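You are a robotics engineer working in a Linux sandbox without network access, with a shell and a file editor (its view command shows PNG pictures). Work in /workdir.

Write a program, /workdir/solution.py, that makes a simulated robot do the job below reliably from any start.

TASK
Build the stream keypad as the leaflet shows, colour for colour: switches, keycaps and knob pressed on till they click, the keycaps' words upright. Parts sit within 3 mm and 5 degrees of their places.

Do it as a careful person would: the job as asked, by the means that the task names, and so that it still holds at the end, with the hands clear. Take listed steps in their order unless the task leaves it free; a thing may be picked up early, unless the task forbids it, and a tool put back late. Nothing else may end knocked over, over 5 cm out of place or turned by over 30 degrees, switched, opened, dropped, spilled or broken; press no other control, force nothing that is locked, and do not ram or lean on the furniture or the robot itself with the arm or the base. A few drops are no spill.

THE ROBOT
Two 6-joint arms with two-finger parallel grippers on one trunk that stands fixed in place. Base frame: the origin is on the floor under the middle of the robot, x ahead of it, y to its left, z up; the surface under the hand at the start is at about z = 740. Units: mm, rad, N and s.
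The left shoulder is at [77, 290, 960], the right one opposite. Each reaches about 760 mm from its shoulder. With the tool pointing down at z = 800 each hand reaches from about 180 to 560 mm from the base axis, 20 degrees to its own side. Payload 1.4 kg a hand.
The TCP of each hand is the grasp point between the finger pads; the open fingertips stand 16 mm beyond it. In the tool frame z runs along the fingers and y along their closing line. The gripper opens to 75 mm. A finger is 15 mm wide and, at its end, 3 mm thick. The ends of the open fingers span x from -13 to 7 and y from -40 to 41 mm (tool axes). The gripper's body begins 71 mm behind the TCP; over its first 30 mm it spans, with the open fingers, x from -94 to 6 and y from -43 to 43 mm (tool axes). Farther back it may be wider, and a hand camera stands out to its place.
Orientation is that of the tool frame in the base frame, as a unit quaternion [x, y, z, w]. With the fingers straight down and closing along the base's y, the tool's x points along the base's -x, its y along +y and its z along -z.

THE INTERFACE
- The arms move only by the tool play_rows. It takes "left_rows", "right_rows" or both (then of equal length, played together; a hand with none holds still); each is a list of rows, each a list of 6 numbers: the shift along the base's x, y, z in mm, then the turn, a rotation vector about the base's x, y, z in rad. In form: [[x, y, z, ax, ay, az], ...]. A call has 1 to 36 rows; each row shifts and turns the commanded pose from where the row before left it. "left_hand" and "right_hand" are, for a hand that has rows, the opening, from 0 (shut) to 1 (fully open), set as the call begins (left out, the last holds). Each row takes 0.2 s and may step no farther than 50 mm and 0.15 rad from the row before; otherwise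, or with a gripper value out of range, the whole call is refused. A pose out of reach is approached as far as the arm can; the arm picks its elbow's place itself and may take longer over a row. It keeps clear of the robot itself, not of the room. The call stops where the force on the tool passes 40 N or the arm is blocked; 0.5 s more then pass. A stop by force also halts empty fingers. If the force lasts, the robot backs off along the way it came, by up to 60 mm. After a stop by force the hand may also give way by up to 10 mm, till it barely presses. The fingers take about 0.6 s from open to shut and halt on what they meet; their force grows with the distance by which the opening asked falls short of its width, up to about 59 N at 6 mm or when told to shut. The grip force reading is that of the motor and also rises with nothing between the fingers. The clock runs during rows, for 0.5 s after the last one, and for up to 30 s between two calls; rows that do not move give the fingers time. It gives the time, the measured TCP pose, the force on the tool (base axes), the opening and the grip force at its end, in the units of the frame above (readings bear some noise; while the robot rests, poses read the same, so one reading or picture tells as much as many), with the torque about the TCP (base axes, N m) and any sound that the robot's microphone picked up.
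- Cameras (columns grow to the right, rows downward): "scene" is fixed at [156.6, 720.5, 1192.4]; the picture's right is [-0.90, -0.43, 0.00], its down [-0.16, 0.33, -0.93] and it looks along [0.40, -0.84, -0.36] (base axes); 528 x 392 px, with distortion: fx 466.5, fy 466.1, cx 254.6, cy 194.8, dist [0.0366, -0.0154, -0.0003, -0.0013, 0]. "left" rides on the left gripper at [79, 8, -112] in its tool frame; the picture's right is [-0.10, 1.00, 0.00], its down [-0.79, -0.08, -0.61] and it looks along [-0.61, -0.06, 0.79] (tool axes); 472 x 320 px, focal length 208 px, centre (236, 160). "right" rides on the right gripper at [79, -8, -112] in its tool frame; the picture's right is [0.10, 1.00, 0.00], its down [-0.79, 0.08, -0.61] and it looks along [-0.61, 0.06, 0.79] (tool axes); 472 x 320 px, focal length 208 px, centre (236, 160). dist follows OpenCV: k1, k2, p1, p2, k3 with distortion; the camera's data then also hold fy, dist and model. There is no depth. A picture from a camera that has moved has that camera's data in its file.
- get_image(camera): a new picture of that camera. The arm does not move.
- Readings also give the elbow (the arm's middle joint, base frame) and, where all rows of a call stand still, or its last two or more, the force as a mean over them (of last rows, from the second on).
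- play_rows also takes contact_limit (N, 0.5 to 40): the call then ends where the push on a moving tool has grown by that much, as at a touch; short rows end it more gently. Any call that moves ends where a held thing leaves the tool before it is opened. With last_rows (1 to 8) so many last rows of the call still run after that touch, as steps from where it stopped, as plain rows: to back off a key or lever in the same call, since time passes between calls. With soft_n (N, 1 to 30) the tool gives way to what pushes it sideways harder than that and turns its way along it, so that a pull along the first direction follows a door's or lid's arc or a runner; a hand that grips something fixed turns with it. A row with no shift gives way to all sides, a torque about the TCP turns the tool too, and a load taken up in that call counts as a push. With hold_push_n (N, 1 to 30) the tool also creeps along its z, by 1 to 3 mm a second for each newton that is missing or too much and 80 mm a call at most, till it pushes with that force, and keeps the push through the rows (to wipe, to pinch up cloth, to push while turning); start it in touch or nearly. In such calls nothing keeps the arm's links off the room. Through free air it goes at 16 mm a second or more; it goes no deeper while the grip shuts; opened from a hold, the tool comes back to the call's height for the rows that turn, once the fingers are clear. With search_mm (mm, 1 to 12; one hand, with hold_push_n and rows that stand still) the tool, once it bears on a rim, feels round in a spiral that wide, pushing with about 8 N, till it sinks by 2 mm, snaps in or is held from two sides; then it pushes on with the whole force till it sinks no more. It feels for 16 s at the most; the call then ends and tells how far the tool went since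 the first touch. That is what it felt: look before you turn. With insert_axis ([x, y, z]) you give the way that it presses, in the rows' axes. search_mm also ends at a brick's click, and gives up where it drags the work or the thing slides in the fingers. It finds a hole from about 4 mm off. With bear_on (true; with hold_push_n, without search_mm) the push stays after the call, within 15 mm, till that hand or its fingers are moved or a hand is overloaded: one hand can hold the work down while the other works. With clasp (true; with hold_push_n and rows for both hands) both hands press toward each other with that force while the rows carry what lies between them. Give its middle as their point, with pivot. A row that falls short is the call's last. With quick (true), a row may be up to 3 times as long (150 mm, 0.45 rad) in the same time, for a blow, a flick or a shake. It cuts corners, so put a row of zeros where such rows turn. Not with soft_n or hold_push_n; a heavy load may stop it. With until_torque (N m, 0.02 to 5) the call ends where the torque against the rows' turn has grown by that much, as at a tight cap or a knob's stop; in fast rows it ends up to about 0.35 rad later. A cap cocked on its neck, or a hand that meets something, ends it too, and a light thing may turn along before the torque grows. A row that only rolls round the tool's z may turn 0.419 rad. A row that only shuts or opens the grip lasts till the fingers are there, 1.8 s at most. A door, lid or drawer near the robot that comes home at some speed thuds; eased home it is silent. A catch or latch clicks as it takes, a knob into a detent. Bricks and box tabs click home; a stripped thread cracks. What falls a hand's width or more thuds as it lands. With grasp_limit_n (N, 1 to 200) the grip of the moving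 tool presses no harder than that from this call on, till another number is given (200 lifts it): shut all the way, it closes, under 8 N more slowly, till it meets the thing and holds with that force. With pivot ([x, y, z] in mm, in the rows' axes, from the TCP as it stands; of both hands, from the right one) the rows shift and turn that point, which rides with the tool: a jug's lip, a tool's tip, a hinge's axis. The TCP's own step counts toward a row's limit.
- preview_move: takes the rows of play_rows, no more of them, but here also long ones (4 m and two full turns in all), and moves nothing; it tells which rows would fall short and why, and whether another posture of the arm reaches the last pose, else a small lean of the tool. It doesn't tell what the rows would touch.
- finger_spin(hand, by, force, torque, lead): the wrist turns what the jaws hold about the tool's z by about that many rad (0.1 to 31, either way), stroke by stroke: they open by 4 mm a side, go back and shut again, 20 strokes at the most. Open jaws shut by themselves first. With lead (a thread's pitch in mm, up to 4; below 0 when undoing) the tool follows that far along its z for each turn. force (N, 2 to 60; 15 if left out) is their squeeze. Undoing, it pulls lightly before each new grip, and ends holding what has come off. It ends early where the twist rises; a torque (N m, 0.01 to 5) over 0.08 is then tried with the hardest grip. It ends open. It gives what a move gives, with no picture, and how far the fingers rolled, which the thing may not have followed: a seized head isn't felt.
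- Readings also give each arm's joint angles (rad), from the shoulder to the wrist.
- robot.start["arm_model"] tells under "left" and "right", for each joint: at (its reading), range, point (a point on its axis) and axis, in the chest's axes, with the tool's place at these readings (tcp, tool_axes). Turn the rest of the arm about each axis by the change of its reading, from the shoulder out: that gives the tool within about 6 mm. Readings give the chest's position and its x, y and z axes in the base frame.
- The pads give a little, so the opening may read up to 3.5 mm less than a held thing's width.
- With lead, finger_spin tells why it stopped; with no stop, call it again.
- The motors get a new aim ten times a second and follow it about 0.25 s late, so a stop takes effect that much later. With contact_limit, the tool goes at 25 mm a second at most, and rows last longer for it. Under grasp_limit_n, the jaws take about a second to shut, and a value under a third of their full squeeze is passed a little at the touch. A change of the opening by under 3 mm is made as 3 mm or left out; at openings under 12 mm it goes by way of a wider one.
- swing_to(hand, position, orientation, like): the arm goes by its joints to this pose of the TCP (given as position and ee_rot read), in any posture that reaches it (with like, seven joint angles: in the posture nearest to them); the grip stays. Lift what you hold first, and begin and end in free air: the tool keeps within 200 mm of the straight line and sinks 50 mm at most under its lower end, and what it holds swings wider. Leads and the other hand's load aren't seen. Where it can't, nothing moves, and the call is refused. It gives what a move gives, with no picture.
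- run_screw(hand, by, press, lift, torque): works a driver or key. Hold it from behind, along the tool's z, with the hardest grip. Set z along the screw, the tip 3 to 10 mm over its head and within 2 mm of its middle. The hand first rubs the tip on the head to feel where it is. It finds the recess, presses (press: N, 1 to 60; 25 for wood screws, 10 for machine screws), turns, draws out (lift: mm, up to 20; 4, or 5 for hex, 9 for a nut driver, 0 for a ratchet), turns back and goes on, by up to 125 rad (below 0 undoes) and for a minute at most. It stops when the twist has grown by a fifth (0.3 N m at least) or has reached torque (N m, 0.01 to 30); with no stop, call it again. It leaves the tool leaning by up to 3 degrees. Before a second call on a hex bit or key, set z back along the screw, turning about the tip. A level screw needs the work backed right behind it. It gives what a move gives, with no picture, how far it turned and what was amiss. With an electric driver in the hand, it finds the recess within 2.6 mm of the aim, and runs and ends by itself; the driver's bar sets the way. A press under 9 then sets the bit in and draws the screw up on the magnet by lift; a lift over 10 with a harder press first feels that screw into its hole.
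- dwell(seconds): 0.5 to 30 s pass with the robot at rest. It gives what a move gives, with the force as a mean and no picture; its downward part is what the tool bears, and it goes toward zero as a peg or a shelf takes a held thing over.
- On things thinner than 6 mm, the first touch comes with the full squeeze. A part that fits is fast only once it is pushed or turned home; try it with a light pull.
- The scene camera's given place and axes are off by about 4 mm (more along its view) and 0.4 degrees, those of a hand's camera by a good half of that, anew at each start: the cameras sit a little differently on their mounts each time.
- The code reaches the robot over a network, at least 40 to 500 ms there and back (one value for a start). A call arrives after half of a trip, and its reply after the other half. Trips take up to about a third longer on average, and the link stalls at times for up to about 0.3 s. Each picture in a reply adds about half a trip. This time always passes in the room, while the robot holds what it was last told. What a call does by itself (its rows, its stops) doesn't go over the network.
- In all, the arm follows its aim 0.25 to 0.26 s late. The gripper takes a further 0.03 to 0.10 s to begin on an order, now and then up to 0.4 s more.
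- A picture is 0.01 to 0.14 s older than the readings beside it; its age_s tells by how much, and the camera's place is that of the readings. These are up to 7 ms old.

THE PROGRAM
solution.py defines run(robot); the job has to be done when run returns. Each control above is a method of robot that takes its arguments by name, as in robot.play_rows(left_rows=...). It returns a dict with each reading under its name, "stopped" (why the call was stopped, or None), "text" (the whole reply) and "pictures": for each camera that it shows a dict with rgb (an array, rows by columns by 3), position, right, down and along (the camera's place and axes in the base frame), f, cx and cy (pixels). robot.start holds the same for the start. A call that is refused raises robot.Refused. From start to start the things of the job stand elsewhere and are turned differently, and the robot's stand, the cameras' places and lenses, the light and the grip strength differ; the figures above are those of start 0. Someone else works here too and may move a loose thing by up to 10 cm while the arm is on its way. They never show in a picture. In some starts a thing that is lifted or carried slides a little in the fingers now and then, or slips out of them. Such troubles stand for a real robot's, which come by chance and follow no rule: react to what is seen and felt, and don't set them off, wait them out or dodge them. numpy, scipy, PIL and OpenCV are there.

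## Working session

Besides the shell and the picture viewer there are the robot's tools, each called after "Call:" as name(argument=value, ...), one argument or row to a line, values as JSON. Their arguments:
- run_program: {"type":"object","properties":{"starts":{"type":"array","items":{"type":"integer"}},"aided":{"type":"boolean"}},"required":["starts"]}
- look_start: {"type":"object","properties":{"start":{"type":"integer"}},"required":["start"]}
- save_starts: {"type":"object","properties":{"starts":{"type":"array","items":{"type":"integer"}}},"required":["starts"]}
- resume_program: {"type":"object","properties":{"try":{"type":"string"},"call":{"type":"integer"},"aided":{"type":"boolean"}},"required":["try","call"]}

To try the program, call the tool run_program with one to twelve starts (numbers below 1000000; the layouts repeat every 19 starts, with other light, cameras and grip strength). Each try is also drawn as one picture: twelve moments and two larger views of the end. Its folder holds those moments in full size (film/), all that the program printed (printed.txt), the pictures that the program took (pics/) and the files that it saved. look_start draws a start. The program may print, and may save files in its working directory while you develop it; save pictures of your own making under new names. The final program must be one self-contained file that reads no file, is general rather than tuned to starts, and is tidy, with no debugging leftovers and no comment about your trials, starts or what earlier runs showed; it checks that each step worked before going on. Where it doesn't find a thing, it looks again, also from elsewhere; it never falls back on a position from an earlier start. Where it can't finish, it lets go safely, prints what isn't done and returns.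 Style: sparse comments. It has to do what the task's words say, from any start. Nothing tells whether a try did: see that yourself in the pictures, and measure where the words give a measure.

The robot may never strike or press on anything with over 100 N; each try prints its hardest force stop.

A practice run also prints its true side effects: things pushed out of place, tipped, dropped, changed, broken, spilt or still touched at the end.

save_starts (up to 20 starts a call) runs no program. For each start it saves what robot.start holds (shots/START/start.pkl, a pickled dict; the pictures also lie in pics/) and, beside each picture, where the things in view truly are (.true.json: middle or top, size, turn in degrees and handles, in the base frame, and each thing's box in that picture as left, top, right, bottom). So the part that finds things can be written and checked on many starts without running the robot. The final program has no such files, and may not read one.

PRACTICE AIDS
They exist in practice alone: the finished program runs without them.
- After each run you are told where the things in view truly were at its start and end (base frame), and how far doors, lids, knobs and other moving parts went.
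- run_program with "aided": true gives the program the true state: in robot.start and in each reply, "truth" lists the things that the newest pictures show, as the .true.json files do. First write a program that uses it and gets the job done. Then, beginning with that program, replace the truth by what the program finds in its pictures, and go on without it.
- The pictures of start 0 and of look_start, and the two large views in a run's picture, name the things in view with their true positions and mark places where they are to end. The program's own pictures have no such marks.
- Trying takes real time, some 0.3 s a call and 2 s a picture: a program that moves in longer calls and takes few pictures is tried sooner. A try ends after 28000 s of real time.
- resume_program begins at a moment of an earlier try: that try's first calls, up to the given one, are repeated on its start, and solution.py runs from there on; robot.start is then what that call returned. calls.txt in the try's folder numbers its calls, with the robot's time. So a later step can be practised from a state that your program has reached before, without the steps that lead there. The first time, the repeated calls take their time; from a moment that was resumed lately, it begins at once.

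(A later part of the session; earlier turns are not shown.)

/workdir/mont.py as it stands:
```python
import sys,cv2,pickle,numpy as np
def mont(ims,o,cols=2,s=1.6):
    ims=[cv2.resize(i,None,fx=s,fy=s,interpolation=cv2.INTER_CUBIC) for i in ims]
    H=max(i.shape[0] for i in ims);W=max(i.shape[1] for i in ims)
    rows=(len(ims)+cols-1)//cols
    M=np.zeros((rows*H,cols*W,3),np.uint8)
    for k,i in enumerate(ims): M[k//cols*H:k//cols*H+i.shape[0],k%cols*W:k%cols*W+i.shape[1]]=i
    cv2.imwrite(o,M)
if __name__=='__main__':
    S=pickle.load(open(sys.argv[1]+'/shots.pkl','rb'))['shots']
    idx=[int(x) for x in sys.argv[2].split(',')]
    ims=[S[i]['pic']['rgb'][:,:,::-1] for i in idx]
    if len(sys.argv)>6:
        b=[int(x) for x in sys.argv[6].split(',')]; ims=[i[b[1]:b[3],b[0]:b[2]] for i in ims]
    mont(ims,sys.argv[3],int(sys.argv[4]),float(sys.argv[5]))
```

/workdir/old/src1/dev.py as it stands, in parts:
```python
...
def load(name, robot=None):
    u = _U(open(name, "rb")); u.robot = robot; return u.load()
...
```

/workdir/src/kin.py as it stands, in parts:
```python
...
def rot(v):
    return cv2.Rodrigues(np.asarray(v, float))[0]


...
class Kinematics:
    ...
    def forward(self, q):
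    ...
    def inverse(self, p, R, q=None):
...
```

```bash
cd /workdir && cat src/job.py; cat lib2.py ov.py lg.py; ls; ls runs | tail -12
```

```text
class Job:
    def __init__(self, robot):
        self.bench = Bench(robot)
        self.plan = Planner(self.bench)
        self.scout = Scout(self.bench, self.plan)
        self.offsets = {}

    def build(self):
        self.scout.note(self.bench.calibrate())
        self.persist(self.bring_case_near, 3)
        ckpt(self, "near")
        if self.persist(self.seat_plate, 6):
            ckpt(self, "plate")
            for colour, solid, u in LEAFLET:
                if solid is not KEYCAP or any(SEATS[other] == u for other in self.bench.mounted):
                    self.persist(lambda: self.mount(colour, solid), 12)
                    ckpt(self, colour + solid.name)

    def persist(self, step, times):
        """Repeats a step till it reports that it is done."""
        for _ in range(times):
            try:
                if step():
                    return True
            except (Trouble, self.bench.robot.Refused) as trouble:
                print("Trying again:", trouble)
                dbg("TROUBLE", trouble, traceback.format_exc().split("\n")[-6:-2:3])
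                self.let_go()
        return False

    def let_go(self):
        """Sets down what a hand still holds, opens the fingers and rises."""
        for arm in self.bench.arms:
            if not arm.parked:
                p, R = arm.pose()
                hold, arm.hold = arm.hold, None
                if hold:
                    points = hold.points @ R.T + p
                    arm.lift(-(points[:, 2] - self.bench.ground(points)).min(), contact_limit=10)
                arm.grip(min(arm.width + 6, 75))
                arm.lift(25)

    def come_down(self, arm, target, heights, opening=None, seen=lambda view: None, alone=True):
        """Travels over a pose and lands at falling heights, looking each time, till the arm lands where it aims."""
        p, R = target()
        self.bench.travel(arm, p + (heights[0] + 18) * UP, R, opening, alone)
        seen(self.bench.look(arm, (8, 5, 3, 2)))
        for i, height in enumerate(heights + heights[-1:] * 3):
            p, R = target()
            arm.land(p + height * UP, R)
            seen(self.bench.look(arm))
            miss = arm.pose()[0] - target()[0] - height * UP
            dbg("  hover", height, miss, arm.force)
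            if i + 1 >= len(heights) and np.abs(miss).max() < 0.9:
                break

    def sweep(self, goal):
        """The boxes that the case passes through on its way to a place."""
        places = np.linspace(self.bench.belief["case"], goal, 8)
        return [np.array([placed(UP * MAT, place) for place in places]),
                np.array([frame(place)[0] for place in places]), np.tile([110, 40, 30], (8, 1))]

    def in_the_way(self, goal):
        return [part for part in self.bench.loose if gap(part.points(), self.sweep(goal)) < 14]

    def bring_case_near(self):
        """Draws the case to the board's front rim, where the arms reach it well enough to press the parts home."""
        bench = self.bench
        board, case = bench.belief["board"].copy(), bench.belief["case"].copy()
        turn = board[2] + np.pi * round((case[2] - board[2]) / np.pi)
        goals = [np.r_[placed([u, -106, 0], board)[:2], turn] for u in range(-140, 141, 20)]
        goal = min(goals, key=lambda goal: len(self.in_the_way(goal)) + abs(placed([ROW, 0, 0], goal)[1]) / 50
                   + abs(goal[1] - case[1]) / 150)
        dbg("case goal", goal, "from", case, [(p.colour, p.p) for p in self.in_the_way(goal)])
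        if case[0] < goal[0] + 25:
            return True
        self.plan.reserved = [self.sweep(goal)]
        for _ in range(8):
            if self.in_the_way(goal):
                self.persist(lambda: self.set_aside(self.in_the_way(goal)), 1)
        if self.in_the_way(goal):
            return False
        self.plan.reserved = []
        holds = [self.plan.post_grip(arm, goal) for arm in bench.arms]
        for arm, hold in zip(bench.arms, holds):
            self.come_down(arm, lambda: hold.tool(*bench.on_case(0)), [18, 12], 24, alone=arm is bench.arms[0])
            arm.land(*hold.tool(*bench.on_case(0)))
            arm.grip(0)
            dbg("post", arm.width, arm.pose()[0] - hold.tool(*bench.on_case(0))[0], arm.force)
        if min(arm.width for arm in bench.arms) < 1:
            raise Trouble("a hand missed its post on the case")
        before = [arm.pose()[0] for arm in bench.arms]
        steps = np.linspace(bench.belief["case"], goal, 25)[1:]
        paths = [arm.line(*(hold.tool(placed(UP * (CASE_TOP + 1), place), frame(place)[0]) for place in steps))
                 for arm, hold in zip(bench.arms, holds)]
        reply = bench.robot.play_rows(**{arm.name + "_rows": arm.rows(arm.aims(path)) for arm, path in zip(bench.arms, paths)})
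        for arm in bench.arms:
            arm.answer(reply)
        shift = np.mean([arm.pose()[0] - p for arm, p in zip(bench.arms, before)], 0)
        dbg("dragged", shift, [(a.width, a.force, a.pose()[0] - h.tool(placed(UP * CASE_TOP, goal), frame(goal)[0])[0]) for a, h in zip(bench.arms, holds)])
        bench.belief.reset("case", np.r_[case[:2] + shift[:2], turn], [6, 6, 0.05])
        bench.nudged(3)
        for arm in bench.arms:
            arm.grip(24)
            arm.lift(40)
        for arm in bench.arms:
            bench.park(bench.arms[arm is bench.arms[0]])
            bench.travel(arm, *self.overview(arm, bench.on_case(0)[0]), 75)
            view = bench.look(arm, (12, 8, 5, 3, 2))
            dbg("after drag", view.tally, bench.belief["case"], bench.belief["board"], tr(bench, "keypad case"), tr(bench, "keypad work board"))
        return bench.belief["case"][0] < goal[0] + 25

    def overview(self, arm, point):
        """A pose from which a hand sees the bench round a point."""
        R = tool_axes(arm.bearing(point) / 2, np.clip((arm.radius(point) - 400) / 500, 0, 0.6))
        return point - R @ [-0.33, 0, 0.94] * 230 - R @ arm.mount_at, R

    def set_aside(self, parts):
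        self.scout.inspect(parts[0])
        self.put_down(self.take(parts[0], False)[0], parts[0])

    def seat_plate(self):
        bench, b = self.bench, self.bench.belief
        arm, hold, opening, middle, axes = self.plan.plate_grip(placed(UP * bench.plate_low, b["plate"]), frame(b["plate"])[0])
        own = frame(b["plate"])[0].T @ axes

        def lying():
            return placed(UP * bench.plate_low, b["plate"]), frame(b["plate"])[0] @ own

        self.come_down(arm, lambda: hold.tool(*lying()), [12, 9], opening)
        arm.land(*hold.tool(*lying()))
        arm.grip(0)
        b.fade("plate", 1, [1, 1, 0.02])
        bench.look(arm)
        dbg("plate gripped", arm.width, arm.pose()[0] - hold.tool(*lying())[0], arm.force, tr(bench, "switch plate"))
        if not opening - 16 < arm.width < opening - 8:
            raise Trouble("the fingers missed the plate")
        arm.hold = Hold(arm.pose(), *lying(), box(0, 0, *PLATE[:2], 0, PLATE[2]))
        arm.hold.width, bench.plate = arm.width, "held"
        arm.lift(14)
        return self.plate_onto_pins(arm, opening) if middle else self.plate_nearer(arm, opening)

    def watch_plate(self, view):
        arm = view.arm
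        p, R, share = fit_plate(view, *arm.hold.thing(view.p, view.R), [1, 1, 1, 0.05, 0.05, 0.05], cv2.dilate(view.fingers, None, iterations=3))
        if share > 0.3:
            width, arm.hold = arm.hold.width, Hold((view.p, view.R), p, R, box(0, 0, *PLATE[:2], 0, PLATE[2]))
            arm.hold.width = width
        dbg("  held plate", arm.hold.p, "%.2f" % share, "on case", (p - self.bench.on_case(ROW)[0]) @ self.bench.on_case(0)[1], rotvec(self.bench.on_case(0)[1].T @ R) / DEG, tr(self.bench, "switch plate"))

    def plate_nearer(self, arm, opening):
        """Lays the plate, held by its end, on the mat behind the case."""
        bench = self.bench
        p, R = arm.pose()
        centre, axes = arm.hold.thing(p, R)
        self.watch_plate(bench.look(arm))
        blocks = bench.blocks()
        shifts = [np.array([bench.on_case(0)[0][0] + 80 - centre[0], arm.side * y, 0]) for y in (40, 20, 0, -20, -40)]
        shift = max(shifts, key=lambda shift: min(gap(arm.hold.points @ R.T + p + shift - 15 * UP, blocks), 12))
        arm.follow(arm.line((p + shift, R), step=8))
        self.watch_plate(bench.look(arm))
        arm.lift(MAT - centre[2] + 0.5, 3)
        dbg("laid", arm.force, arm.pose()[0])
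        centre, axes = arm.hold.thing(*arm.pose())
        arm.hold = None
        arm.grip(opening)
        arm.lift(30)
        bench.plate, bench.plate_low = "loose", MAT
        bench.belief.reset("plate", [*centre[:2], heading(axes[:, 0])], [5, 5, 0.08])
        bench.travel(arm, *self.overview(arm, centre), 75)
        view = bench.look(arm, (10, 7, 5, 3, 2))
        dbg("plate on mat", view.tally, bench.belief["plate"], tr(bench, "switch plate"))
        return False

    def plate_onto_pins(self, arm, opening):
        bench = self.bench
        own = rot(UP * np.pi * (bench.on_case(0)[1][0, 1] < 0))

        def over(offset=(0, 0), height=0.0):
            p, R = bench.on_case(ROW + offset[0], offset[1], height)
            return arm.hold.tool(p, R @ own)

        self.come_down(arm, over, [16, 12, 11], seen=self.watch_plate)
        arm.land(*over(height=1), learn=0)
        self.watch_plate(bench.look(arm))
        arm.push(4, arm.aim)
        self.watch_plate(bench.look(arm))
        dbg("force", arm.force)
        arm.hold = None
        arm.grip(opening)
        arm.lift(30)
        bench.nudged()
        bench.plate = "seated"
        bench.travel(arm, *self.overview(arm, bench.on_case(ROW)[0]), 75)
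        view = bench.look(arm)
        dbg("seated", view.tally, tr(bench, "switch plate"), tr(bench, "keypad case"))
        return True

    def mount(self, colour, solid):
        part = self.scout.find(colour, solid)
        arm, direct = self.take(part, True)
        if direct and self.fit_on(arm, part):
            return True
        self.put_down(arm, part)

    def take(self, part, direct):
        bench, solid = self.bench, part.solid
        arm, hold, opening, direct = self.plan.taking(part, direct)
        self.come_down(arm, lambda: hold.tool(part.p, part.R), [24, 18], opening, lambda view: self.scout.track(part, view))
        p, R = hold.tool(part.p, part.R)
        arm.land(p, R, rise=20)
        dbg("  at part", arm.pose()[0] - p, arm.force)
        part.known = False
        if np.linalg.norm(arm.pose()[0] - p) > 3.5:
            raise Trouble("the fingers did not get round the %s %s" % (part.colour, solid.name))
        arm.grip(0)
        dbg("  gripped", arm.width, arm.force)
        if not solid.width - 2 < arm.width < solid.width + 1.6:
            raise Trouble("the fingers missed the %s %s" % (part.colour, solid.name))
        view = bench.look(arm)
        self.scout.track(part, view, hold)
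        arm.hold = Hold((view.p, view.R), part.p, part.R, solid.points)
        arm.hold.width = arm.width
        dbg("  hold", arm.hold.p, "planned", hold.p, "turn", rotvec(arm.hold.R @ hold.R.T) / DEG, view.tally)
        bench.loose.remove(part)
        arm.lift(25, 4)
        return arm, direct

    def put_down(self, arm, part):
        bench = self.bench
        pose = self.plan.resting(arm, part, arm.hold)[1]
        if pose is None:
            raise Trouble("there is no place for the %s %s" % (part.colour, part.solid.name))
        p, R = pose
        dbg("put", p, "tool z", R[:, 2], "part z", (R @ arm.hold.R)[:, 2])
        bench.travel(arm, p + 30 * UP, R)
        bench.look(arm)
        arm.land(p + 8 * UP, R)
        arm.land(p - UP, R, learn=0)
        part.p, part.R = arm.hold.thing(*arm.pose())
        dbg("  put at", arm.pose()[0] - p, arm.force)
        bench.loose.append(part)
        arm.hold = None
        arm.grip(2 * part.solid.half + 8)
        arm.lift(25)

    def fit_on(self, arm, part):
        """Feels for the seat with light touches, and presses the part home once it has gone in."""
        bench, solid, u = self.bench, part.solid, SEATS[part.colour, part.solid]
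        turn = self.plan.fitting(arm, part, arm.hold)[1]
        if turn is None:
            return False
        found = self.offsets.setdefault((arm.name, solid), [np.zeros(2)])
        aim = np.mean(found, 0)
        grid = np.moveaxis(np.mgrid[-6:6.1:0.25, -6:6.1:0.25], 0, -1)
        odds = (1 + (((grid - aim) / (0.7, 1.3)) ** 2).sum(-1) / 4) ** -3

        def over(offset, height):
            p, R = bench.on_case(u + offset[0], offset[1], height)
            return arm.hold.tool(p, R @ rot(UP * turn))

        def where():
            p, R = bench.on_case(u)
            return (arm.hold.thing(*arm.pose())[0] - p) @ R

        self.come_down(arm, lambda: over(aim, solid.entry), [12, 6])
        drift = np.zeros(2)
        for _ in range(7):
            arm.land(*over(aim - drift, solid.entry - 2), learn=0)
            dbg("  landed", where(), arm.force)
            rest = arm.aim
            arm.push(6, rest)
            bench.nudged(0.3)
            view = bench.look(arm)
            at = where()
            dbg("  touch", aim, at, arm.force, arm.width, view.tally, mine(bench, part))
            if at[2] < solid.entry - 1.8:
                found.append(at[:2])
                return self.press_home(arm, part, lambda: over(at, solid.seat + 1), where)
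            drift += 0.5 * (at[:2] - aim)
            odds *= 1 - 0.9 / (1 + np.exp((np.abs(grid - at[:2]).max(-1) - 1.2) / 0.25))
            aim = grid.reshape(-1, 2)[cv2.blur(odds, (9, 9)).argmax()]
            arm.push(0, rest, stay=0)
            arm.lift(10)
        return False

    def press_home(self, arm, part, seated, where):
        bench = self.bench
        arm.heard = ""
        rest = arm.aims([arm.q, arm.joints(*seated())])[-1]
        for force in (6, 13, 20, 27, 34):
            arm.push(force, rest, stay=2 if force < 25 else 0)
            dbg("  press", force, where(), arm.force, arm.width, arm.heard)
            if "snap" in arm.heard:
                break
        arm.push(2, rest)
        clicked = "snap" in arm.heard
        arm.hold = None
        arm.grip(arm.width + 5)
        arm.lift(25)
        bench.nudged()
        bench.mounted.append((part.colour, part.solid))
        bench.look(arm)
        dbg("MOUNTED" if clicked else "NO CLICK", part.colour, part.solid.name, arm.heard, mine(bench, part))
        return True
import pickle,sys,glob,json,os,io,time
_cwd=os.getcwd(); os.chdir('/tmp')
for f in open('/workdir/order.txt').read().split(): exec(compile(open(f'/workdir/src/{f}.py').read(),f'/workdir/src/{f}.py','exec'))
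os.chdir(_cwd)
from mont import mont
dbg=print
def revive(v):
    v.image=v.rgb.astype(np.float32); return v
def close(run):
    d=load(glob.glob(f'/workdir/runs/{run}/close.pkl')[0])
    for v in d['views']+[o[3] for o in d['out']]: revive(v)
    return d
def crop(v,p,r=30,gamma=0.75):
    c=np.round(v.pixel(p)).astype(int).clip(0,[471,319]); im=cv2.copyMakeBorder(v.rgb[:,:,::-1],r,r,r,r,0)[c[1]:c[1]+2*r,c[0]:c[0]+2*r]
    return np.clip((im/255.)**gamma*275,0,255).astype(np.uint8)
def show(P,s=5):
    im=P.image
    a=cv2.resize(np.clip((im[:,:,::-1]/255)**.75*275,0,255).astype(np.uint8),None,fx=s,fy=s,interpolation=cv2.INTER_CUBIC)
    px=((P.view.pixel(P.solid.points@P.R.T+P.p)-P.low+.5)*s-.5)
    b=a.copy()
    for k in P.solid.showing((P.view.at-P.p)@P.R):
        q=np.round(px[P.solid.faces[k]]*8).astype(np.int32); mk=np.zeros(a.shape[:2],np.uint8); cv2.fillConvexPoly(mk,q,255,shift=3); b[mk>0]=a[mk>0]
        cv2.polylines(b,[q],True,(255,0,255),1,cv2.LINE_AA,3)
    return b
def tile(ims,out,cols,n=150):
    mont([cv2.resize(i,None,fx=n/max(i.shape),fy=n/max(i.shape),interpolation=cv2.INTER_AREA) for i in ims],out,cols,1)
KIND={'keypad switch':SWITCH,'stream keycap':KEYCAP,'volume knob':KNOB}
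def overlay(B,v,s=2,rows=230):
    im=cv2.resize(v.rgb[:rows,:,::-1],None,fx=s,fy=s,interpolation=cv2.INTER_CUBIC)
    for name,edges,pixels,normal,weight,seen in v.found:
        px=v.pixel(placed(edges[:,:3],B.belief[name])); miss=np.abs(((px-pixels)*normal).sum(1))
        for p,m,w,sn in zip(px,miss,weight,seen):
            if sn: cv2.circle(im,tuple(int(x) for x in np.round(((p+.5)*s-.5)*8)),9,(0,255,0) if m<.8 and w>0 else (0,0,255),-1,cv2.LINE_AA,3)
    return im
def metas(run):
    d=glob.glob(f'/workdir/runs/{run}*')[0]; M=pickle.load(open(d+'/log.pkl','rb'))['metas']
    fs=[f for f in sorted(glob.glob(d+'/pics/*.png'),key=lambda f:int(f.split('/')[-1].split('_')[0])) if not f.split('/')[-1].startswith('000')]
    L=pickle.load(open(d+'/log.pkl','rb'))['log']; txt=open(d+'/out.txt').read(); n0=int(txt.split('RESUME ')[1].split()[0]) if 'RESUME ' in txt else 0
    ns=[i for i,(n,_,_) in enumerate(L,n0+1) if n=='get_image']; fs=fs[len(fs)-len(ns):]; F=dict(zip(ns,fs))
    for m in M: m['file']=F[m['n']]
    return {m['n']:m for m in M}
def view_of(m):
    v=View.__new__(View); v.rgb=cv2.imread(m['file'])[:,:,::-1].copy(); v.image=v.rgb.astype(np.float32); v.size=np.array([472,320])
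    for k in ('at','axes','f','c','p','R','width'): setattr(v,k,m[k])
    v.fingers=cover(v,[h@v.R.T+v.p for h in finger_hulls(v.width)],1); v.fingers[218:]=255; v.gripper=cv2.dilate(v.fingers,np.ones((7,7),np.uint8)); v.meta=m
    return v
def drawn(m,s=1.6,rows=230):
    v=view_of(m); im=cv2.resize(v.rgb[:rows,:,::-1],None,fx=s,fy=s,interpolation=cv2.INTER_CUBIC); P=m['places']
    E=[placed(BOARD_EDGES[:,:3],P['board'])]+([placed(CASE_EDGES[:,:3],P['case'])] if 'case' in P else [])
    if m['plate'][0]=='loose': E.append(placed(outline(0,0,86,14,m['plate'][1]+5,0,4)[:,:3],P['plate']))
    E=np.vstack(E); E=E[(E-v.at)@v.axes[:,2]>20]
    for p in v.pixel(E): cv2.circle(im,tuple(int(x) for x in np.round(((p.clip(-99,999)+.5)*s-.5)*8)),7,(255,0,255),-1,cv2.LINE_AA,3)
    cv2.putText(im,str(m['n']),(4,18),0,.6,(0,255,255),2); return im
from lib2 import *
M=metas(sys.argv[1]); ns=[int(x) for x in sys.argv[2].split(',')]; s=float(sys.argv[3]) if len(sys.argv)>3 else 1.6
for n in ns: print(n,M[n]['tally'],M[n]['p'],M[n]['places'])
mont([(drawn(M[n],s) if len(sys.argv)<5 else cv2.resize(view_of(M[n]).rgb[:230,:,::-1],None,fx=s,fy=s,interpolation=cv2.INTER_CUBIC)) for n in ns],'v/a.png',int(3.4/s),1)
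import pickle,sys,glob,numpy as np
np.set_printoptions(precision=1,suppress=True,linewidth=200)
L=pickle.load(open(glob.glob(f'runs/{sys.argv[1]}*/log.pkl')[0],'rb'))['log']
n0=int(open(glob.glob(f'runs/{sys.argv[1]}*/out.txt')[0]).read().split('RESUME ')[1].split()[0]) if 'RESUME ' in open(glob.glob(f'runs/{sys.argv[1]}*/out.txt')[0]).read() else 0
a,b=int(sys.argv[2]),int(sys.argv[3])
for i,(n,kw,r) in enumerate(L,n0+1):
    if not a<=i<=b: continue
    if n=='get_image': print(i,'img',r.get('heard','')); continue
    for h in ('left','right'):
        if h+'_rows' in kw or kw.get('hand')==h:
            rows=np.array(kw.get(h+'_rows',np.zeros((1,6))))
            print(i,h[0],len(rows),rows.sum(0)*[1,1,1,57,57,57],{k:round(v,2) for k,v in kw.items() if 'rows' not in k} or '','->',r[h+'_position'],'F',r[h+'_force'],'w',r[h+'_gripper_width'],'q',r[h+'_joint angles'],r['stopped'] or '',r.get('heard',''))
__pycache__
build.sh
fake.py
lay.py
lg.py
lib.py
lib2.py
m1.py
mk.sh
mont.py
old
order.txt
ov.py
pics
pics.py
runs
shots
solution.py
src
start0
t3.py
v
x1.py
029_start4
030_start4
031_start4
032_start4
033_start4
034_start4
035_start4
036_start0
037_start4
038_start4
039_start12
039_start4
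```

```bash
cd /workdir && python3 ov.py 039_start12 4,15,34,44; head -40 runs/039_start12/out.txt
```

```text
4 {'board': (410, 112), 'case': (194, 30), 'plate': (77, 12)} [435.6 118.4 945.4] {'board': array([628.7, -62.5,  -1.6]), 'case': array([638.3,   6. ,  -1.6]), 'plate': array([729.8,   2. ,  -1.6])}
15 {'board': (414, 231), 'case': (144, 133), 'plate': (52, 52)} [ 441.3 -146.1  931.6] {'board': array([628.9, -62.8,  -1.6]), 'case': array([638.4,   5.7,  -1.6]), 'plate': array([730.1,   1.7,  -1.6])}
34 {'board': (194, 18), 'case': (236, 58), 'plate': (65, 0)} [642.  103.4 825.1] {'board': array([628.5, -63.7,  -1.6]), 'case': array([638.1,   4.8,  -1.6]), 'plate': array([729.7,   0.8,  -1.6])}
44 {'board': (195, 31), 'case': (222, 52), 'plate': (48, 0)} [638.6 101.4 799. ] {'board': array([628.9, -64.3,  -1.6]), 'case': array([638.4,   4.3,  -1.6]), 'plate': array([730. ,   0.2,  -1.6])}
23 case goal [525.  -17.2  -1.6] from [638.    5.   -1.6] []
23 post grip left cost 0.6 [640.2 101.5 786.4] lean 33
23 post grip right cost 0.3 [629.3 -84.1 788.1] lean 33
28 TROUBLE the left arm does not get to [640. 102. 822.] ['    arm.go(p, R, path + [end], opening=opening)', '    raise Trouble("the %s arm does not get to %s" % (self.name, np.round(p)))']
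30 case goal [525.  -17.2  -1.6] from [638.    5.   -1.6] []
30 post grip left cost 0.6 [640.2 101.5 786.4] lean 33
30 post grip right cost 0.3 [629.3 -84.1 788.1] lean 33
36   hover 18 [-2.2  0.7 -4.5] [ 1.5 -1.   0.1]
38   hover 12 [-3.6  1.5  0.3] [ 2.9 -1.1  5.6]
40   hover 12 [0.6 0.2 1.6] [ 0.7 -0.7  4.3]
42   hover 12 [ 0.7 -1.4  2.4] [-1.9  0.6  1. ]
44   hover 12 [-1.9  0.7  0.6] [ 5.3 -1.7  6.9]
46 post 0.0 [ 6.6  4.  12.4] [ 3.  -0.4  8.8]
51   hover 18 [ 1.7 -4.8  1.2] [-3.   0.6  1.5]
53   hover 12 [ 0.5 -2.5 -1.6] [0.4 0.3 1.6]
55   hover 12 [ 0.8 -0.9  1.1] [-0.6  0.2  1.1]
57   hover 12 [0.4 0.2 1.1] [-0.5  0.3  2.1]
59   hover 12 [0.1 0.2 0.6] [-1.2 -0.2  2.3]
61 post 5.5 [ 0.1  0.5 -0.3] [-5.3 -1.6  2.2]
61 TROUBLE a hand missed its post on the case ['    if step():', '    raise Trouble("a hand missed its post on the case")']
65 case goal [525.9 -18.4  -1.6] from [638.4   3.9  -1.6] []
65 post grip left cost 0.6 [640.7 100.4 786.4] lean 33
65 post grip right cost 0.3 [629.8 -85.2 788.1] lean 33
70   hover 18 [-3.  -1.1 -5.2] [ 4.2 -1.   7.3]
72   hover 12 [1.8 0.4 1.7] [ 4.1 -2.   7. ]
74   hover 12 [-1.8  1.5  1.5] [-7.4  2.1  5.8]
76   hover 12 [-0.3 -0.5  1.4] [ 2.8 -1.5  8.8]
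78   hover 12 [-1.2 -0.   2. ] [-2.8  0.6  4.2]
80 post 0.0 [ 5.8  4.  13.2] [-0.3  0.1  9.9]
86   hover 18 [-1.7 -0.9  0.8] [-0.1  1.1  1.5]
88   hover 12 [-0.8 -0.6  1.2] [0.1 0.4 2.5]
90   hover 12 [-1.2 -1.1 -1.9] [-1.   0.9  0.9]
92   hover 12 [-0.   0.5  1.5] [-1.1  0.7  1.9]
94   hover 12 [-0.3 -1.  -0.4] [-0.3  1.1  1.5]
96 post 5.5 [ 0.1  0.6 -0.2] [-5.6 -1.9  3. ]
96 TROUBLE a hand missed its post on the case ['    if step():', '    raise Trouble("a hand missed its post on the case")']
100 CKPT near 100 cpu 9
100 plate grip left cost inf True lean 26
100 TROUBLE no arm reaches the plate ['    arm, hold, opening, middle, axes = self.plan.plate_grip(placed(UP * bench.plate_low, b["plate"]), frame(b["plate"])[0])', '    raise Trouble("no arm reaches the plate")']
104 plate grip left cost inf True lean 26
```

View /workdir/v/a.png

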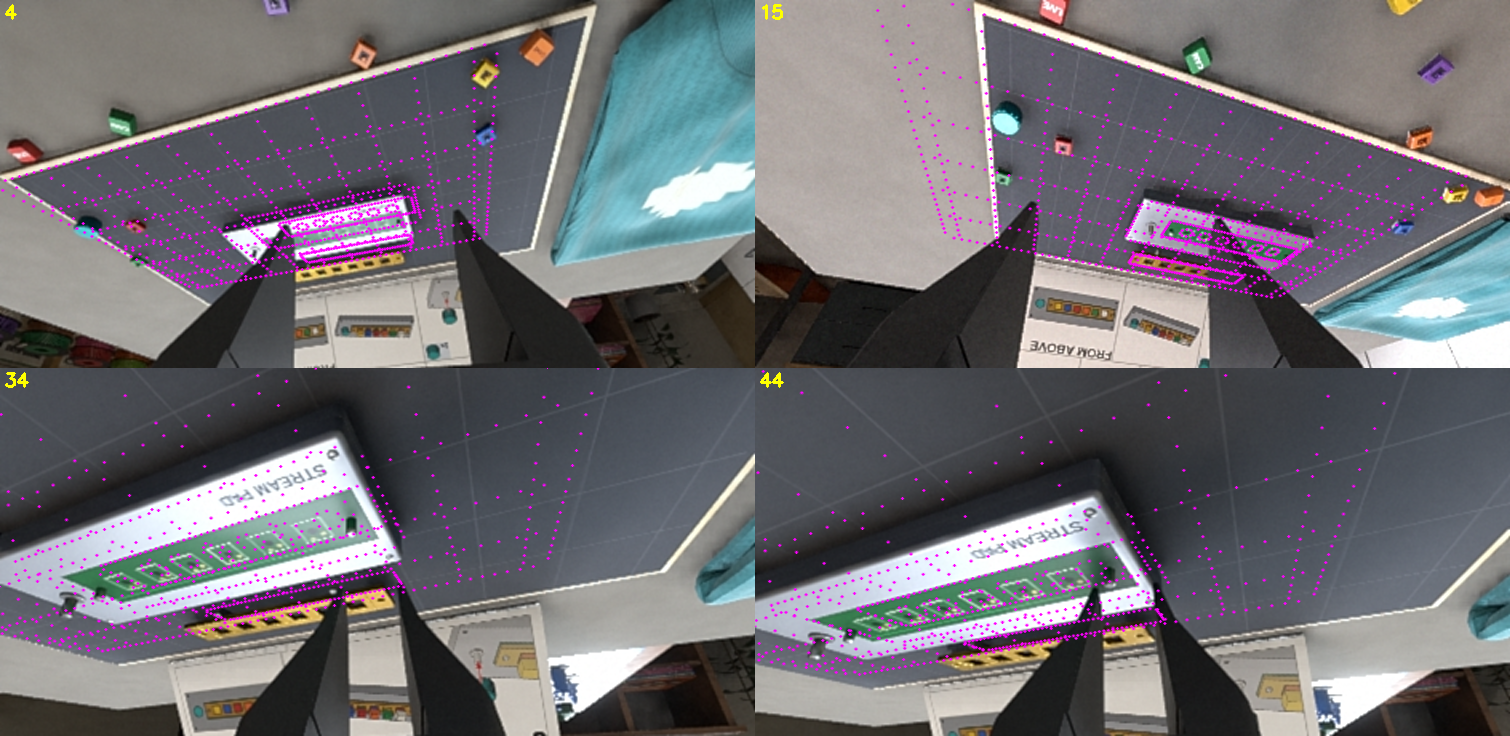

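```bash
cd /workdir && grep -n "green switch" runs/039_start4/out.txt | head -8; sed -n '/plan green switch/,+22p' runs/039_start4/out.txt | head -30; grep -n "STOP" runs/039_start4/out.txt | head
```

```text
116:226 plan green switch cost 0.2 left direct opening 25.3 hold [ 3.9  0.  22.3] tool z [-0.1 -0.3 -1. ] yaw -103
129:239 TROUBLE the fingers did not get round the green switch ['    arm, direct = self.take(part, True)', '    raise Trouble("the fingers did not get round the %s %s" % (part.colour, solid.name))']
130:246 plan green switch cost 0.2 left direct opening 25.3 hold [ 3.9 -0.  22.3] tool z [-0.1 -0.3 -1. ] yaw -103
143:259 TROUBLE the fingers did not get round the green switch ['    arm, direct = self.take(part, True)', '    raise Trouble("the fingers did not get round the %s %s" % (part.colour, solid.name))']
144:266 plan green switch cost 0.2 left direct opening 25.3 hold [ 3.9 -0.  22.3] tool z [-0.1 -0.3 -1. ] yaw -103
157:279 TROUBLE the fingers did not get round the green switch ['    arm, direct = self.take(part, True)', '    raise Trouble("the fingers did not get round the %s %s" % (part.colour, solid.name))']
158:286 plan green switch cost 0.2 left direct opening 25.3 hold [ 3.9 -0.  22.3] tool z [-0.1 -0.3 -1. ] yaw -103
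171:299 TROUBLE the fingers did not get round the green switch ['    arm, direct = self.take(part, True)', '    raise Trouble("the fingers did not get round the %s %s" % (part.colour, solid.name))']
226 plan green switch cost 0.2 left direct opening 25.3 hold [ 3.9  0.  22.3] tool z [-0.1 -0.3 -1. ] yaw -103
228   track [-0.5  0.7  0.1] 0.8 cost 162 {'board': (51, 39), 'case': (9, 5)}
230   track [ 0.4 -0.  -0. ] -1.1 cost 147 {'board': (44, 36), 'case': (8, 5)}
230   hover 24 [-2.4 -1.1  0.1] [-0.2 -0.2  1. ]
232   track [0.6 0.4 0.1] 0.6 cost 144 {'board': (41, 38), 'case': (6, 4)}
232   hover 18 [-1.5 -0.7 -0.1] [-0.8 -0.5  1.7]
234   track [-0.1  0.3  0. ] -0.1 cost 157 {'board': (41, 38), 'case': (6, 4)}
234   hover 18 [-0.7  1.9 -2.7] [-0.2 -0.4  1.6]
236   track [0.4 0.1 0. ] -0.1 cost 140 {'board': (41, 38), 'case': (7, 4)}
236   hover 18 [-1.4  2.4 -2.3] [-0.2 -0.1  1.9]
238   track [ 0.3 -0.   0.1] -0.0 cost 121 {'board': (39, 37), 'case': (5, 4)}
238   hover 18 [-2.2  3.5 -4.9] [-0.6  0.3  1.7]
239   at part [-1.9  2.4 -3.3] [-0.7 -0.1  0.5]
239 TROUBLE the fingers did not get round the green switch ['    arm, direct = self.take(part, True)', '    raise Trouble("the fingers did not get round the %s %s" % (part.colour, solid.name))']
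246 plan green switch cost 0.2 left direct opening 25.3 hold [ 3.9 -0.  22.3] tool z [-0.1 -0.3 -1. ] yaw -103
248   track [0.  0.6 0.1] 1.2 cost 142 {'board': (50, 41), 'case': (10, 6)}
250   track [ 0.5  0.2 -0.1] -0.7 cost 149 {'board': (45, 42), 'case': (9, 6)}
250   hover 24 [0.1 0.4 1.4] [-0.5 -0.9  2.6]
252   track [0.2 0.3 0. ] 0.3 cost 154 {'board': (42, 39), 'case': (7, 5)}
252   hover 18 [-0.   1.9 -1.1] [ 0.3 -0.1  1.9]
254   track [0.3 0.2 0.1] -0.7 cost 136 {'board': (41, 38), 'case': (6, 4)}
254   hover 18 [-1.7  4.2 -3.5] [-0.4  0.5  2. ]
256   track [ 0.2  0.1 -0. ] 0.4 cost 157 {'board': (41, 38), 'case': (6, 4)}
266 plan green switch cost 0.2 left direct opening 25.3 hold [ 3.9 -0.  22.3] tool z [-0.1 -0.3 -1. ] yaw -103
268   track [0.2 0.8 0.1] 0.7 cost 141 {'board': (52, 47), 'case': (10, 6)}
270   track [ 0.4  0.1 -0. ] -0.6 cost 166 {'board': (45, 42), 'case': (9, 6)}
270   hover 24 [-0.   0.8  0.5] [-0.4 -0.6  1.9]
272   track [ 0.3  0.  -0.1] 0.7 cost 121 {'board': (41, 39), 'case': (7, 5)}
272   hover 18 [-0.   3.8 -2.4] [-0.5 -1.1  2.1]
274   track [-0.   0.1 -0.1] -0.6 cost 153 {'board': (42, 39), 'case': (7, 5)}
58:129 STOP left stopped in row 4 (left hand): the arm was blocked (hand on something outside); the commanded pose is now the measured one [-1.5 -0.5  5.1]
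60:130 STOP left stopped in row 8 (left hand): the arm was blocked (hand on something outside); the commanded pose is now the measured one [-1.4  0.4  6.1]
87:177 STOP left stopped in row 4 (left hand): the arm was blocked; the commanded pose is now the measured one [-0.9  0.7  5. ]
294:477 STOP left stopped in row 4 (left hand): the arm was blocked (hand on something outside); the commanded pose is now the measured one [-0.1 -0.1  6.1]
```

```bash
cd /workdir && python3 - <<'E'
import pickle,numpy as np
s=pickle.load(open('shots/4/start.pkl','rb'))
for a in ('left','right'): print(a,np.round(s['arm_model'][a]['range'],2).tolist())
E
cat x1.py | head -30; cat fake.py
```

```text
left [[-2.58, 3.02], [-1.54, 2.06], [0.0, 0.0], [0.03, 3.05], [-1.54, 1.54], [0.03, 3.11], [-2.06, 2.06]]
right [[-2.58, 3.02], [-1.54, 2.06], [0.0, 0.0], [0.03, 3.05], [-1.54, 1.54], [0.03, 3.11], [-2.06, 2.06]]
rad = np.radians
def tr(robot, name):
    return [(t["centre"], t["yaw"], t["tilt"], t["foot_top_z"]) for t in truth(robot.truth, name)]
def err(A, p, R):
    p1, R1 = A.pose(); return np.r_[p1 - p, np.degrees(rotvec(R1 @ R.T))]
PCB_EDGES = np.vstack([outline(0, 0, 108.9, 38.9, CASE_TOP, LIGHT, 6, trim=5, sigma=0.8), edge((ROW - 84, -16.4, CASE_TOP), (ROW + 84, -16.4, CASE_TOP), GREEN, 4)])
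def things(self, view):
    b = self.belief; hull = placed(box(0, 0, 110, 40, MAT, CASE_TOP), b["case"]); hid = view.gripper | getattr(view, "load", 0)
    R, t = frame(b["case"]); eye = (view.at - t) @ R - [ROW, 0, 0]
    pe = moved(plate_edges(eye, CASE_TOP, np.arange(6)), np.eye(3), [ROW, 0, 0])
    parts = cover(view, [placed(box(SOCKETS[k], 0, 9, 9, CASE_TOP + 5, CASE_TOP + 24), b["case"]) for k in getattr(self, "filled", [])], 1)
    return [("board", BOARD_EDGES, hid | cover(view, [hull], 2)), ("case", np.vstack([PCB_EDGES, pe]), hid | parts)]
def fingers(v, grow=1):
    m = cover(v, [h @ v.R.T + v.p for h in finger_hulls(v.width)], grow); m[218:] = 255; return m
def near_truth(robot, name, c):
    T = truth(robot.truth, name)
    if T:
        t = min(T, key=lambda t: np.linalg.norm(np.array(t["centre"][:2]) - c[:2])); return (t["centre"], t["yaw"], t["tilt"], t["foot_top_z"])
class Hand:
    def __init__(s, B, A, solid, name): s.B, s.A, s.solid, s.name = B, A, solid, name
    def pick(s, t, lean, low, opening=30, turn=None):
        B, A, S = s.B, s.A, s.solid
        c, yaw = to_mine(B, t); p = np.r_[c[:2], t["foot_top_z"][0]]; Rp = rot([0, 0, yaw])
        az = np.arctan2(c[1] - A.side * 290, c[0] - 77)
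        k = np.round((az - yaw) / (np.pi / 2)) * np.pi / 2 if turn is None else turn
        Rp = rot([0, 0, yaw + k])
        def target():
            R = Rp @ tool_axes(0, lean); return p + UP * (low + 5.9 * np.sin(lean)) - R[:, 2] * TIP, R
        q, R = target(); here = A.pose()
        A.go(q + 50 * UP, R, via=[(here[0] + 30 * UP, here[1])], opening=opening)
# offline planning check with the true layouts
import sys; sys.path.insert(0,'/workdir')
from lib2 import *
import contextlib
with contextlib.redirect_stdout(io.StringIO()):
    from lay import things as lay
def fake(s):
    class R: pass
    r=R(); r.start=pickle.load(open(f'/workdir/shots/{s}/start.pkl','rb')); r.Refused=KeyError
    J=Job(r); B=J.bench; T=lay(s); g=lambda n:[t for t in T if t['name']==n]
    pl=lambda t:[*t['centre'][:2],t['yaw']*DEG]
    c=g('keypad case')[0]; B.belief.reset('board',pl((g('keypad work board')+[c])[0]),[1,1,1]); B.belief.reset('case',pl(c),[1,1,1]); B.belief.reset('plate',pl(g('switch plate')[0]),[1,1,1]); B.plate='loose'
    for name,solid in NAMES.items():
        for t,key in zip(g(name),[k for k in SEATS if k[1] is solid]):
            p=Part(key[0],[*t['centre'][:2],t['foot_top_z'][0]]); p.solid=solid; p.R=rot(UP*t['yaw']*DEG); p.tilt=t['tilt']; B.loose.append(p)
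    return J
if __name__=='__main__':
  for s in map(int,sys.argv[1].split(',')):
    J=fake(s); B=J.bench; print('== start',s); board,case=B.belief['board'].copy(),B.belief['case'].copy()
    turn=board[2]+np.pi*round((case[2]-board[2])/np.pi); goals=[np.r_[placed([u,-106,0],board)[:2],turn] for u in range(-140,141,20)]
    goal=min(goals,key=lambda goal:len(J.in_the_way(goal))+abs(placed([ROW,0,0],goal)[1])/50+abs(goal[1]-case[1])/150); print(goal,len(J.in_the_way(goal)))
    B.loose=[p for p in B.loose if p not in J.in_the_way(goal)]
    for a in B.arms: J.plan.post_grip(a,goal)
    B.belief.reset('case',goal,[1,1,1]); J.plan.plate_grip(placed(UP*RAILS,B.belief['plate']),frame(B.belief['plate'])[0]); B.plate='seated'
    if len(sys.argv)>2:
      for p in B.loose:
        t=time.time(); 
        try:
            a,h,o,d=J.plan.taking(p,True)
            if not d: c,(q,R)=J.plan.resting(a,p,h); print('      rest',p.p,'->',q,'%.1f'%c,'word %.0f'%(heading((R@h.R)[:,1])/DEG), 'views',len(J.plan.viewpoints(p.middle())), '%.1fs'%(time.time()-t))
        except Trouble as e: print(e,p.p)
```

```bash
cd /workdir && cat > t4.py <<'E'
from lib2 import *
np.set_printoptions(precision=3,suppress=True,linewidth=200)
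L=pickle.load(open('runs/039_start4/log.pkl','rb'))['log']
s=pickle.load(open('shots/4/start.pkl','rb'))
K=Kinematics(s['arm_model']['left'],np.array(s['chest position']))
a,b=int(sys.argv[1]),int(sys.argv[2])
# replay commanded pose
q=K.at.copy(); p,R=K.forward(q)[:2]
for i,(n,kw,r) in enumerate(L,1):
    if 'left_rows' in kw:
        for row in kw['left_rows']:
            p=p+row[:3]; R=rot(row[3:])@R
        qm=np.array(r['left_joint angles'])[K.use]
        if r['stopped']: p,R=K.forward(qm)[:2]
        if a<=i<=b:
            qa,m=K.inverse(p,R,qm); print(i,len(kw['left_rows']),'q',qm,'aim-q',qa-qm,'%.1f'%m,r['text'][:0], [l for l in r['text'].split('\n') if 'short' in l or 'near' in l or 'clear' in l])
E
python3 t4.py 226 260; python3 - <<'E'
import pickle
L=pickle.load(open('/workdir/runs/039_start4/log.pkl','rb'))['log']
print(L[236][2]['text'][:1500])
print(L[128][2]['text'][:1500])
E
```

```text
227 15 q [ 1.084  0.803  1.408  0.719  1.363 -0.665] aim-q [-0.011  0.025 -0.047  0.033 -0.026 -0.017] 0.0  []
229 11 q [ 1.086  0.822  1.428  0.66   1.365 -0.649] aim-q [-0.027  0.028 -0.039  0.03  -0.045 -0.017] 0.0  []
231 11 q [ 1.075  0.85   1.398  0.684  1.337 -0.674] aim-q [-0.026  0.026 -0.033  0.025 -0.042 -0.017] 0.0  []
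233 11 q [ 1.068  0.853  1.401  0.688  1.333 -0.668] aim-q [-0.023  0.026 -0.034  0.027 -0.041 -0.014] 0.0  []
235 11 q [ 1.068  0.846  1.412  0.681  1.332 -0.663] aim-q [-0.024  0.032 -0.043  0.036 -0.043 -0.019] 0.0  []
237 11 q [ 1.068  0.857  1.403  0.691  1.332 -0.668] aim-q [-0.025  0.025 -0.035  0.028 -0.043 -0.018] 0.0  []
239 11 q [ 1.068  0.888  1.421  0.639  1.33  -0.67 ] aim-q [-0.026  0.027 -0.039  0.032 -0.041 -0.017] 0.0  []
240 4 q [ 1.068  0.888  1.422  0.635  1.33  -0.67 ] aim-q [-0.026  0.027 -0.04   0.036 -0.041 -0.017] 0.0  []
241 8 q [ 1.072  0.84   1.422  0.688  1.33  -0.67 ] aim-q [-0.013 -0.025 -0.065  0.058 -0.031 -0.011] 0.0  []
242 17 q [ 1.096  0.764  1.871 -0.286  1.532  0.019] aim-q [-0.009  0.002 -0.006 -0.013 -0.022  0.007] 0.0  []
243 3 q [ 1.094  0.744  1.88  -0.3    1.534  0.012] aim-q [-0.012 -0.04  -0.006 -0.011 -0.021 -0.013] 0.0  []
245 12 q [ 1.033  0.754  1.836 -0.159  1.058 -0.468] aim-q [-0.025  0.013 -0.029  0.015 -0.058 -0.012] 0.0  []
247 15 q [ 1.07   0.808  1.388  0.744  1.337 -0.67 ] aim-q [-0.01   0.027 -0.048  0.034 -0.025 -0.021] 0.0  []
249 11 q [ 1.07   0.831  1.401  0.691  1.34  -0.653] aim-q [-0.025  0.028 -0.033  0.027 -0.045 -0.017] 0.0  []
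251 11 q [ 1.066  0.852  1.401  0.688  1.332 -0.665] aim-q [-0.023  0.026 -0.035  0.026 -0.041 -0.016] 0.0  []
253 11 q [ 1.068  0.853  1.405  0.691  1.333 -0.658] aim-q [-0.024  0.027 -0.038  0.025 -0.041 -0.015] 0.0  []
255 11 q [ 1.068  0.855  1.401  0.691  1.332 -0.665] aim-q [-0.024  0.026 -0.035  0.029 -0.043 -0.02 ] 0.0  []
257 11 q [ 1.066  0.853  1.405  0.688  1.332 -0.663] aim-q [-0.022  0.028 -0.039  0.032 -0.041 -0.018] 0.0  []
259 11 q [ 1.072  0.892  1.414  0.642  1.339 -0.66 ] aim-q [-0.028  0.023 -0.032  0.027 -0.048 -0.02 ] 0.0  []
260 4 q [ 1.068  0.894  1.414  0.642  1.333 -0.658] aim-q [-0.024  0.021 -0.032  0.027 -0.042 -0.022] 0.0  []
time: 433.7
left_position: [269.4, -108.2, 779.3]
left_ee_rot: [0.762, 0.63, -0.135, 0.069]
left_force: [-0.6, 0.3, 1.7]
left_ft_torque: [0.05, 0.02, 0.04]
left_gripper_width: 25.5
left_gripper_force: 0.0
left_joint angles: [1.068, 0.857, 0.0, 1.403, 0.691, 1.332, -0.668]
left_elbow: [165.9, 108.0, 1133.2]
right_position: [268.0, -382.4, 944.1]
right_ee_rot: [-0.056, 0.998, -0.014, 0.016]
right_force: [-0.9, -0.5, -0.5]
right_ft_torque: [0.03, -0.03, 0.03]
right_gripper_width: 60.0
right_gripper_force: 0.1
right_joint angles: [-0.288, -0.059, 0.0, 2.021, 1.14, 1.587, -0.4]
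right_elbow: [64.0, -301.1, 1224.0]
left joints allow a turn about the tool's z of: [1.396, -2.793]
chest position: [-0.1, 0.1, 960.1]
chest axes: [[1.0, 0.0, 0.0], [0.0, 1.0, 0.0], [0.0, 0.0, 1.0]]
stops so far: 3
time: 248.4
left_position: [418.9, 75.1, 783.1]
left_ee_rot: [0.0, 0.946, -0.006, 0.325]
left_force: [-1.5, -0.5, 5.1]
left_ft_torque: [0.04, 0.06, 0.0]
left_gripper_width: 14.2
left_gripper_force: 56.9
left_joint angles: [0.651, 0.534, 0.0, 2.091, -0.044, 1.941, 0.543]
left_elbow: [182.9, 206.2, 1187.0]
right_position: [268.0, -382.3, 944.2]
right_ee_rot: [-0.056, 0.998, -0.015, 0.017]
right_force: [-0.2, -0.1, 0.0]
right_ft_torque: [0.0, 0.01, -0.04]
right_gripper_width: 60.0
right_gripper_force: 0.1
right_joint angles: [-0.288, -0.059, 0.0, 2.021, 1.14, 1.587, -0.4]
right_elbow: [64.0, -301.1, 1224.0]
left joints allow a turn about the tool's z of: [2.618, -1.571]
chest position: [-0.3, 0.1, 960.1]
chest axes: [[1.0, 0.0001, 0.0001], [-0.0001, 1.0, 0.0], [-0.0001, 0.0, 1.0]]
stops so far: 1
stopped in row 4 (left hand): the arm was blocked (hand on something outside); the commanded pose is now the measured one
```

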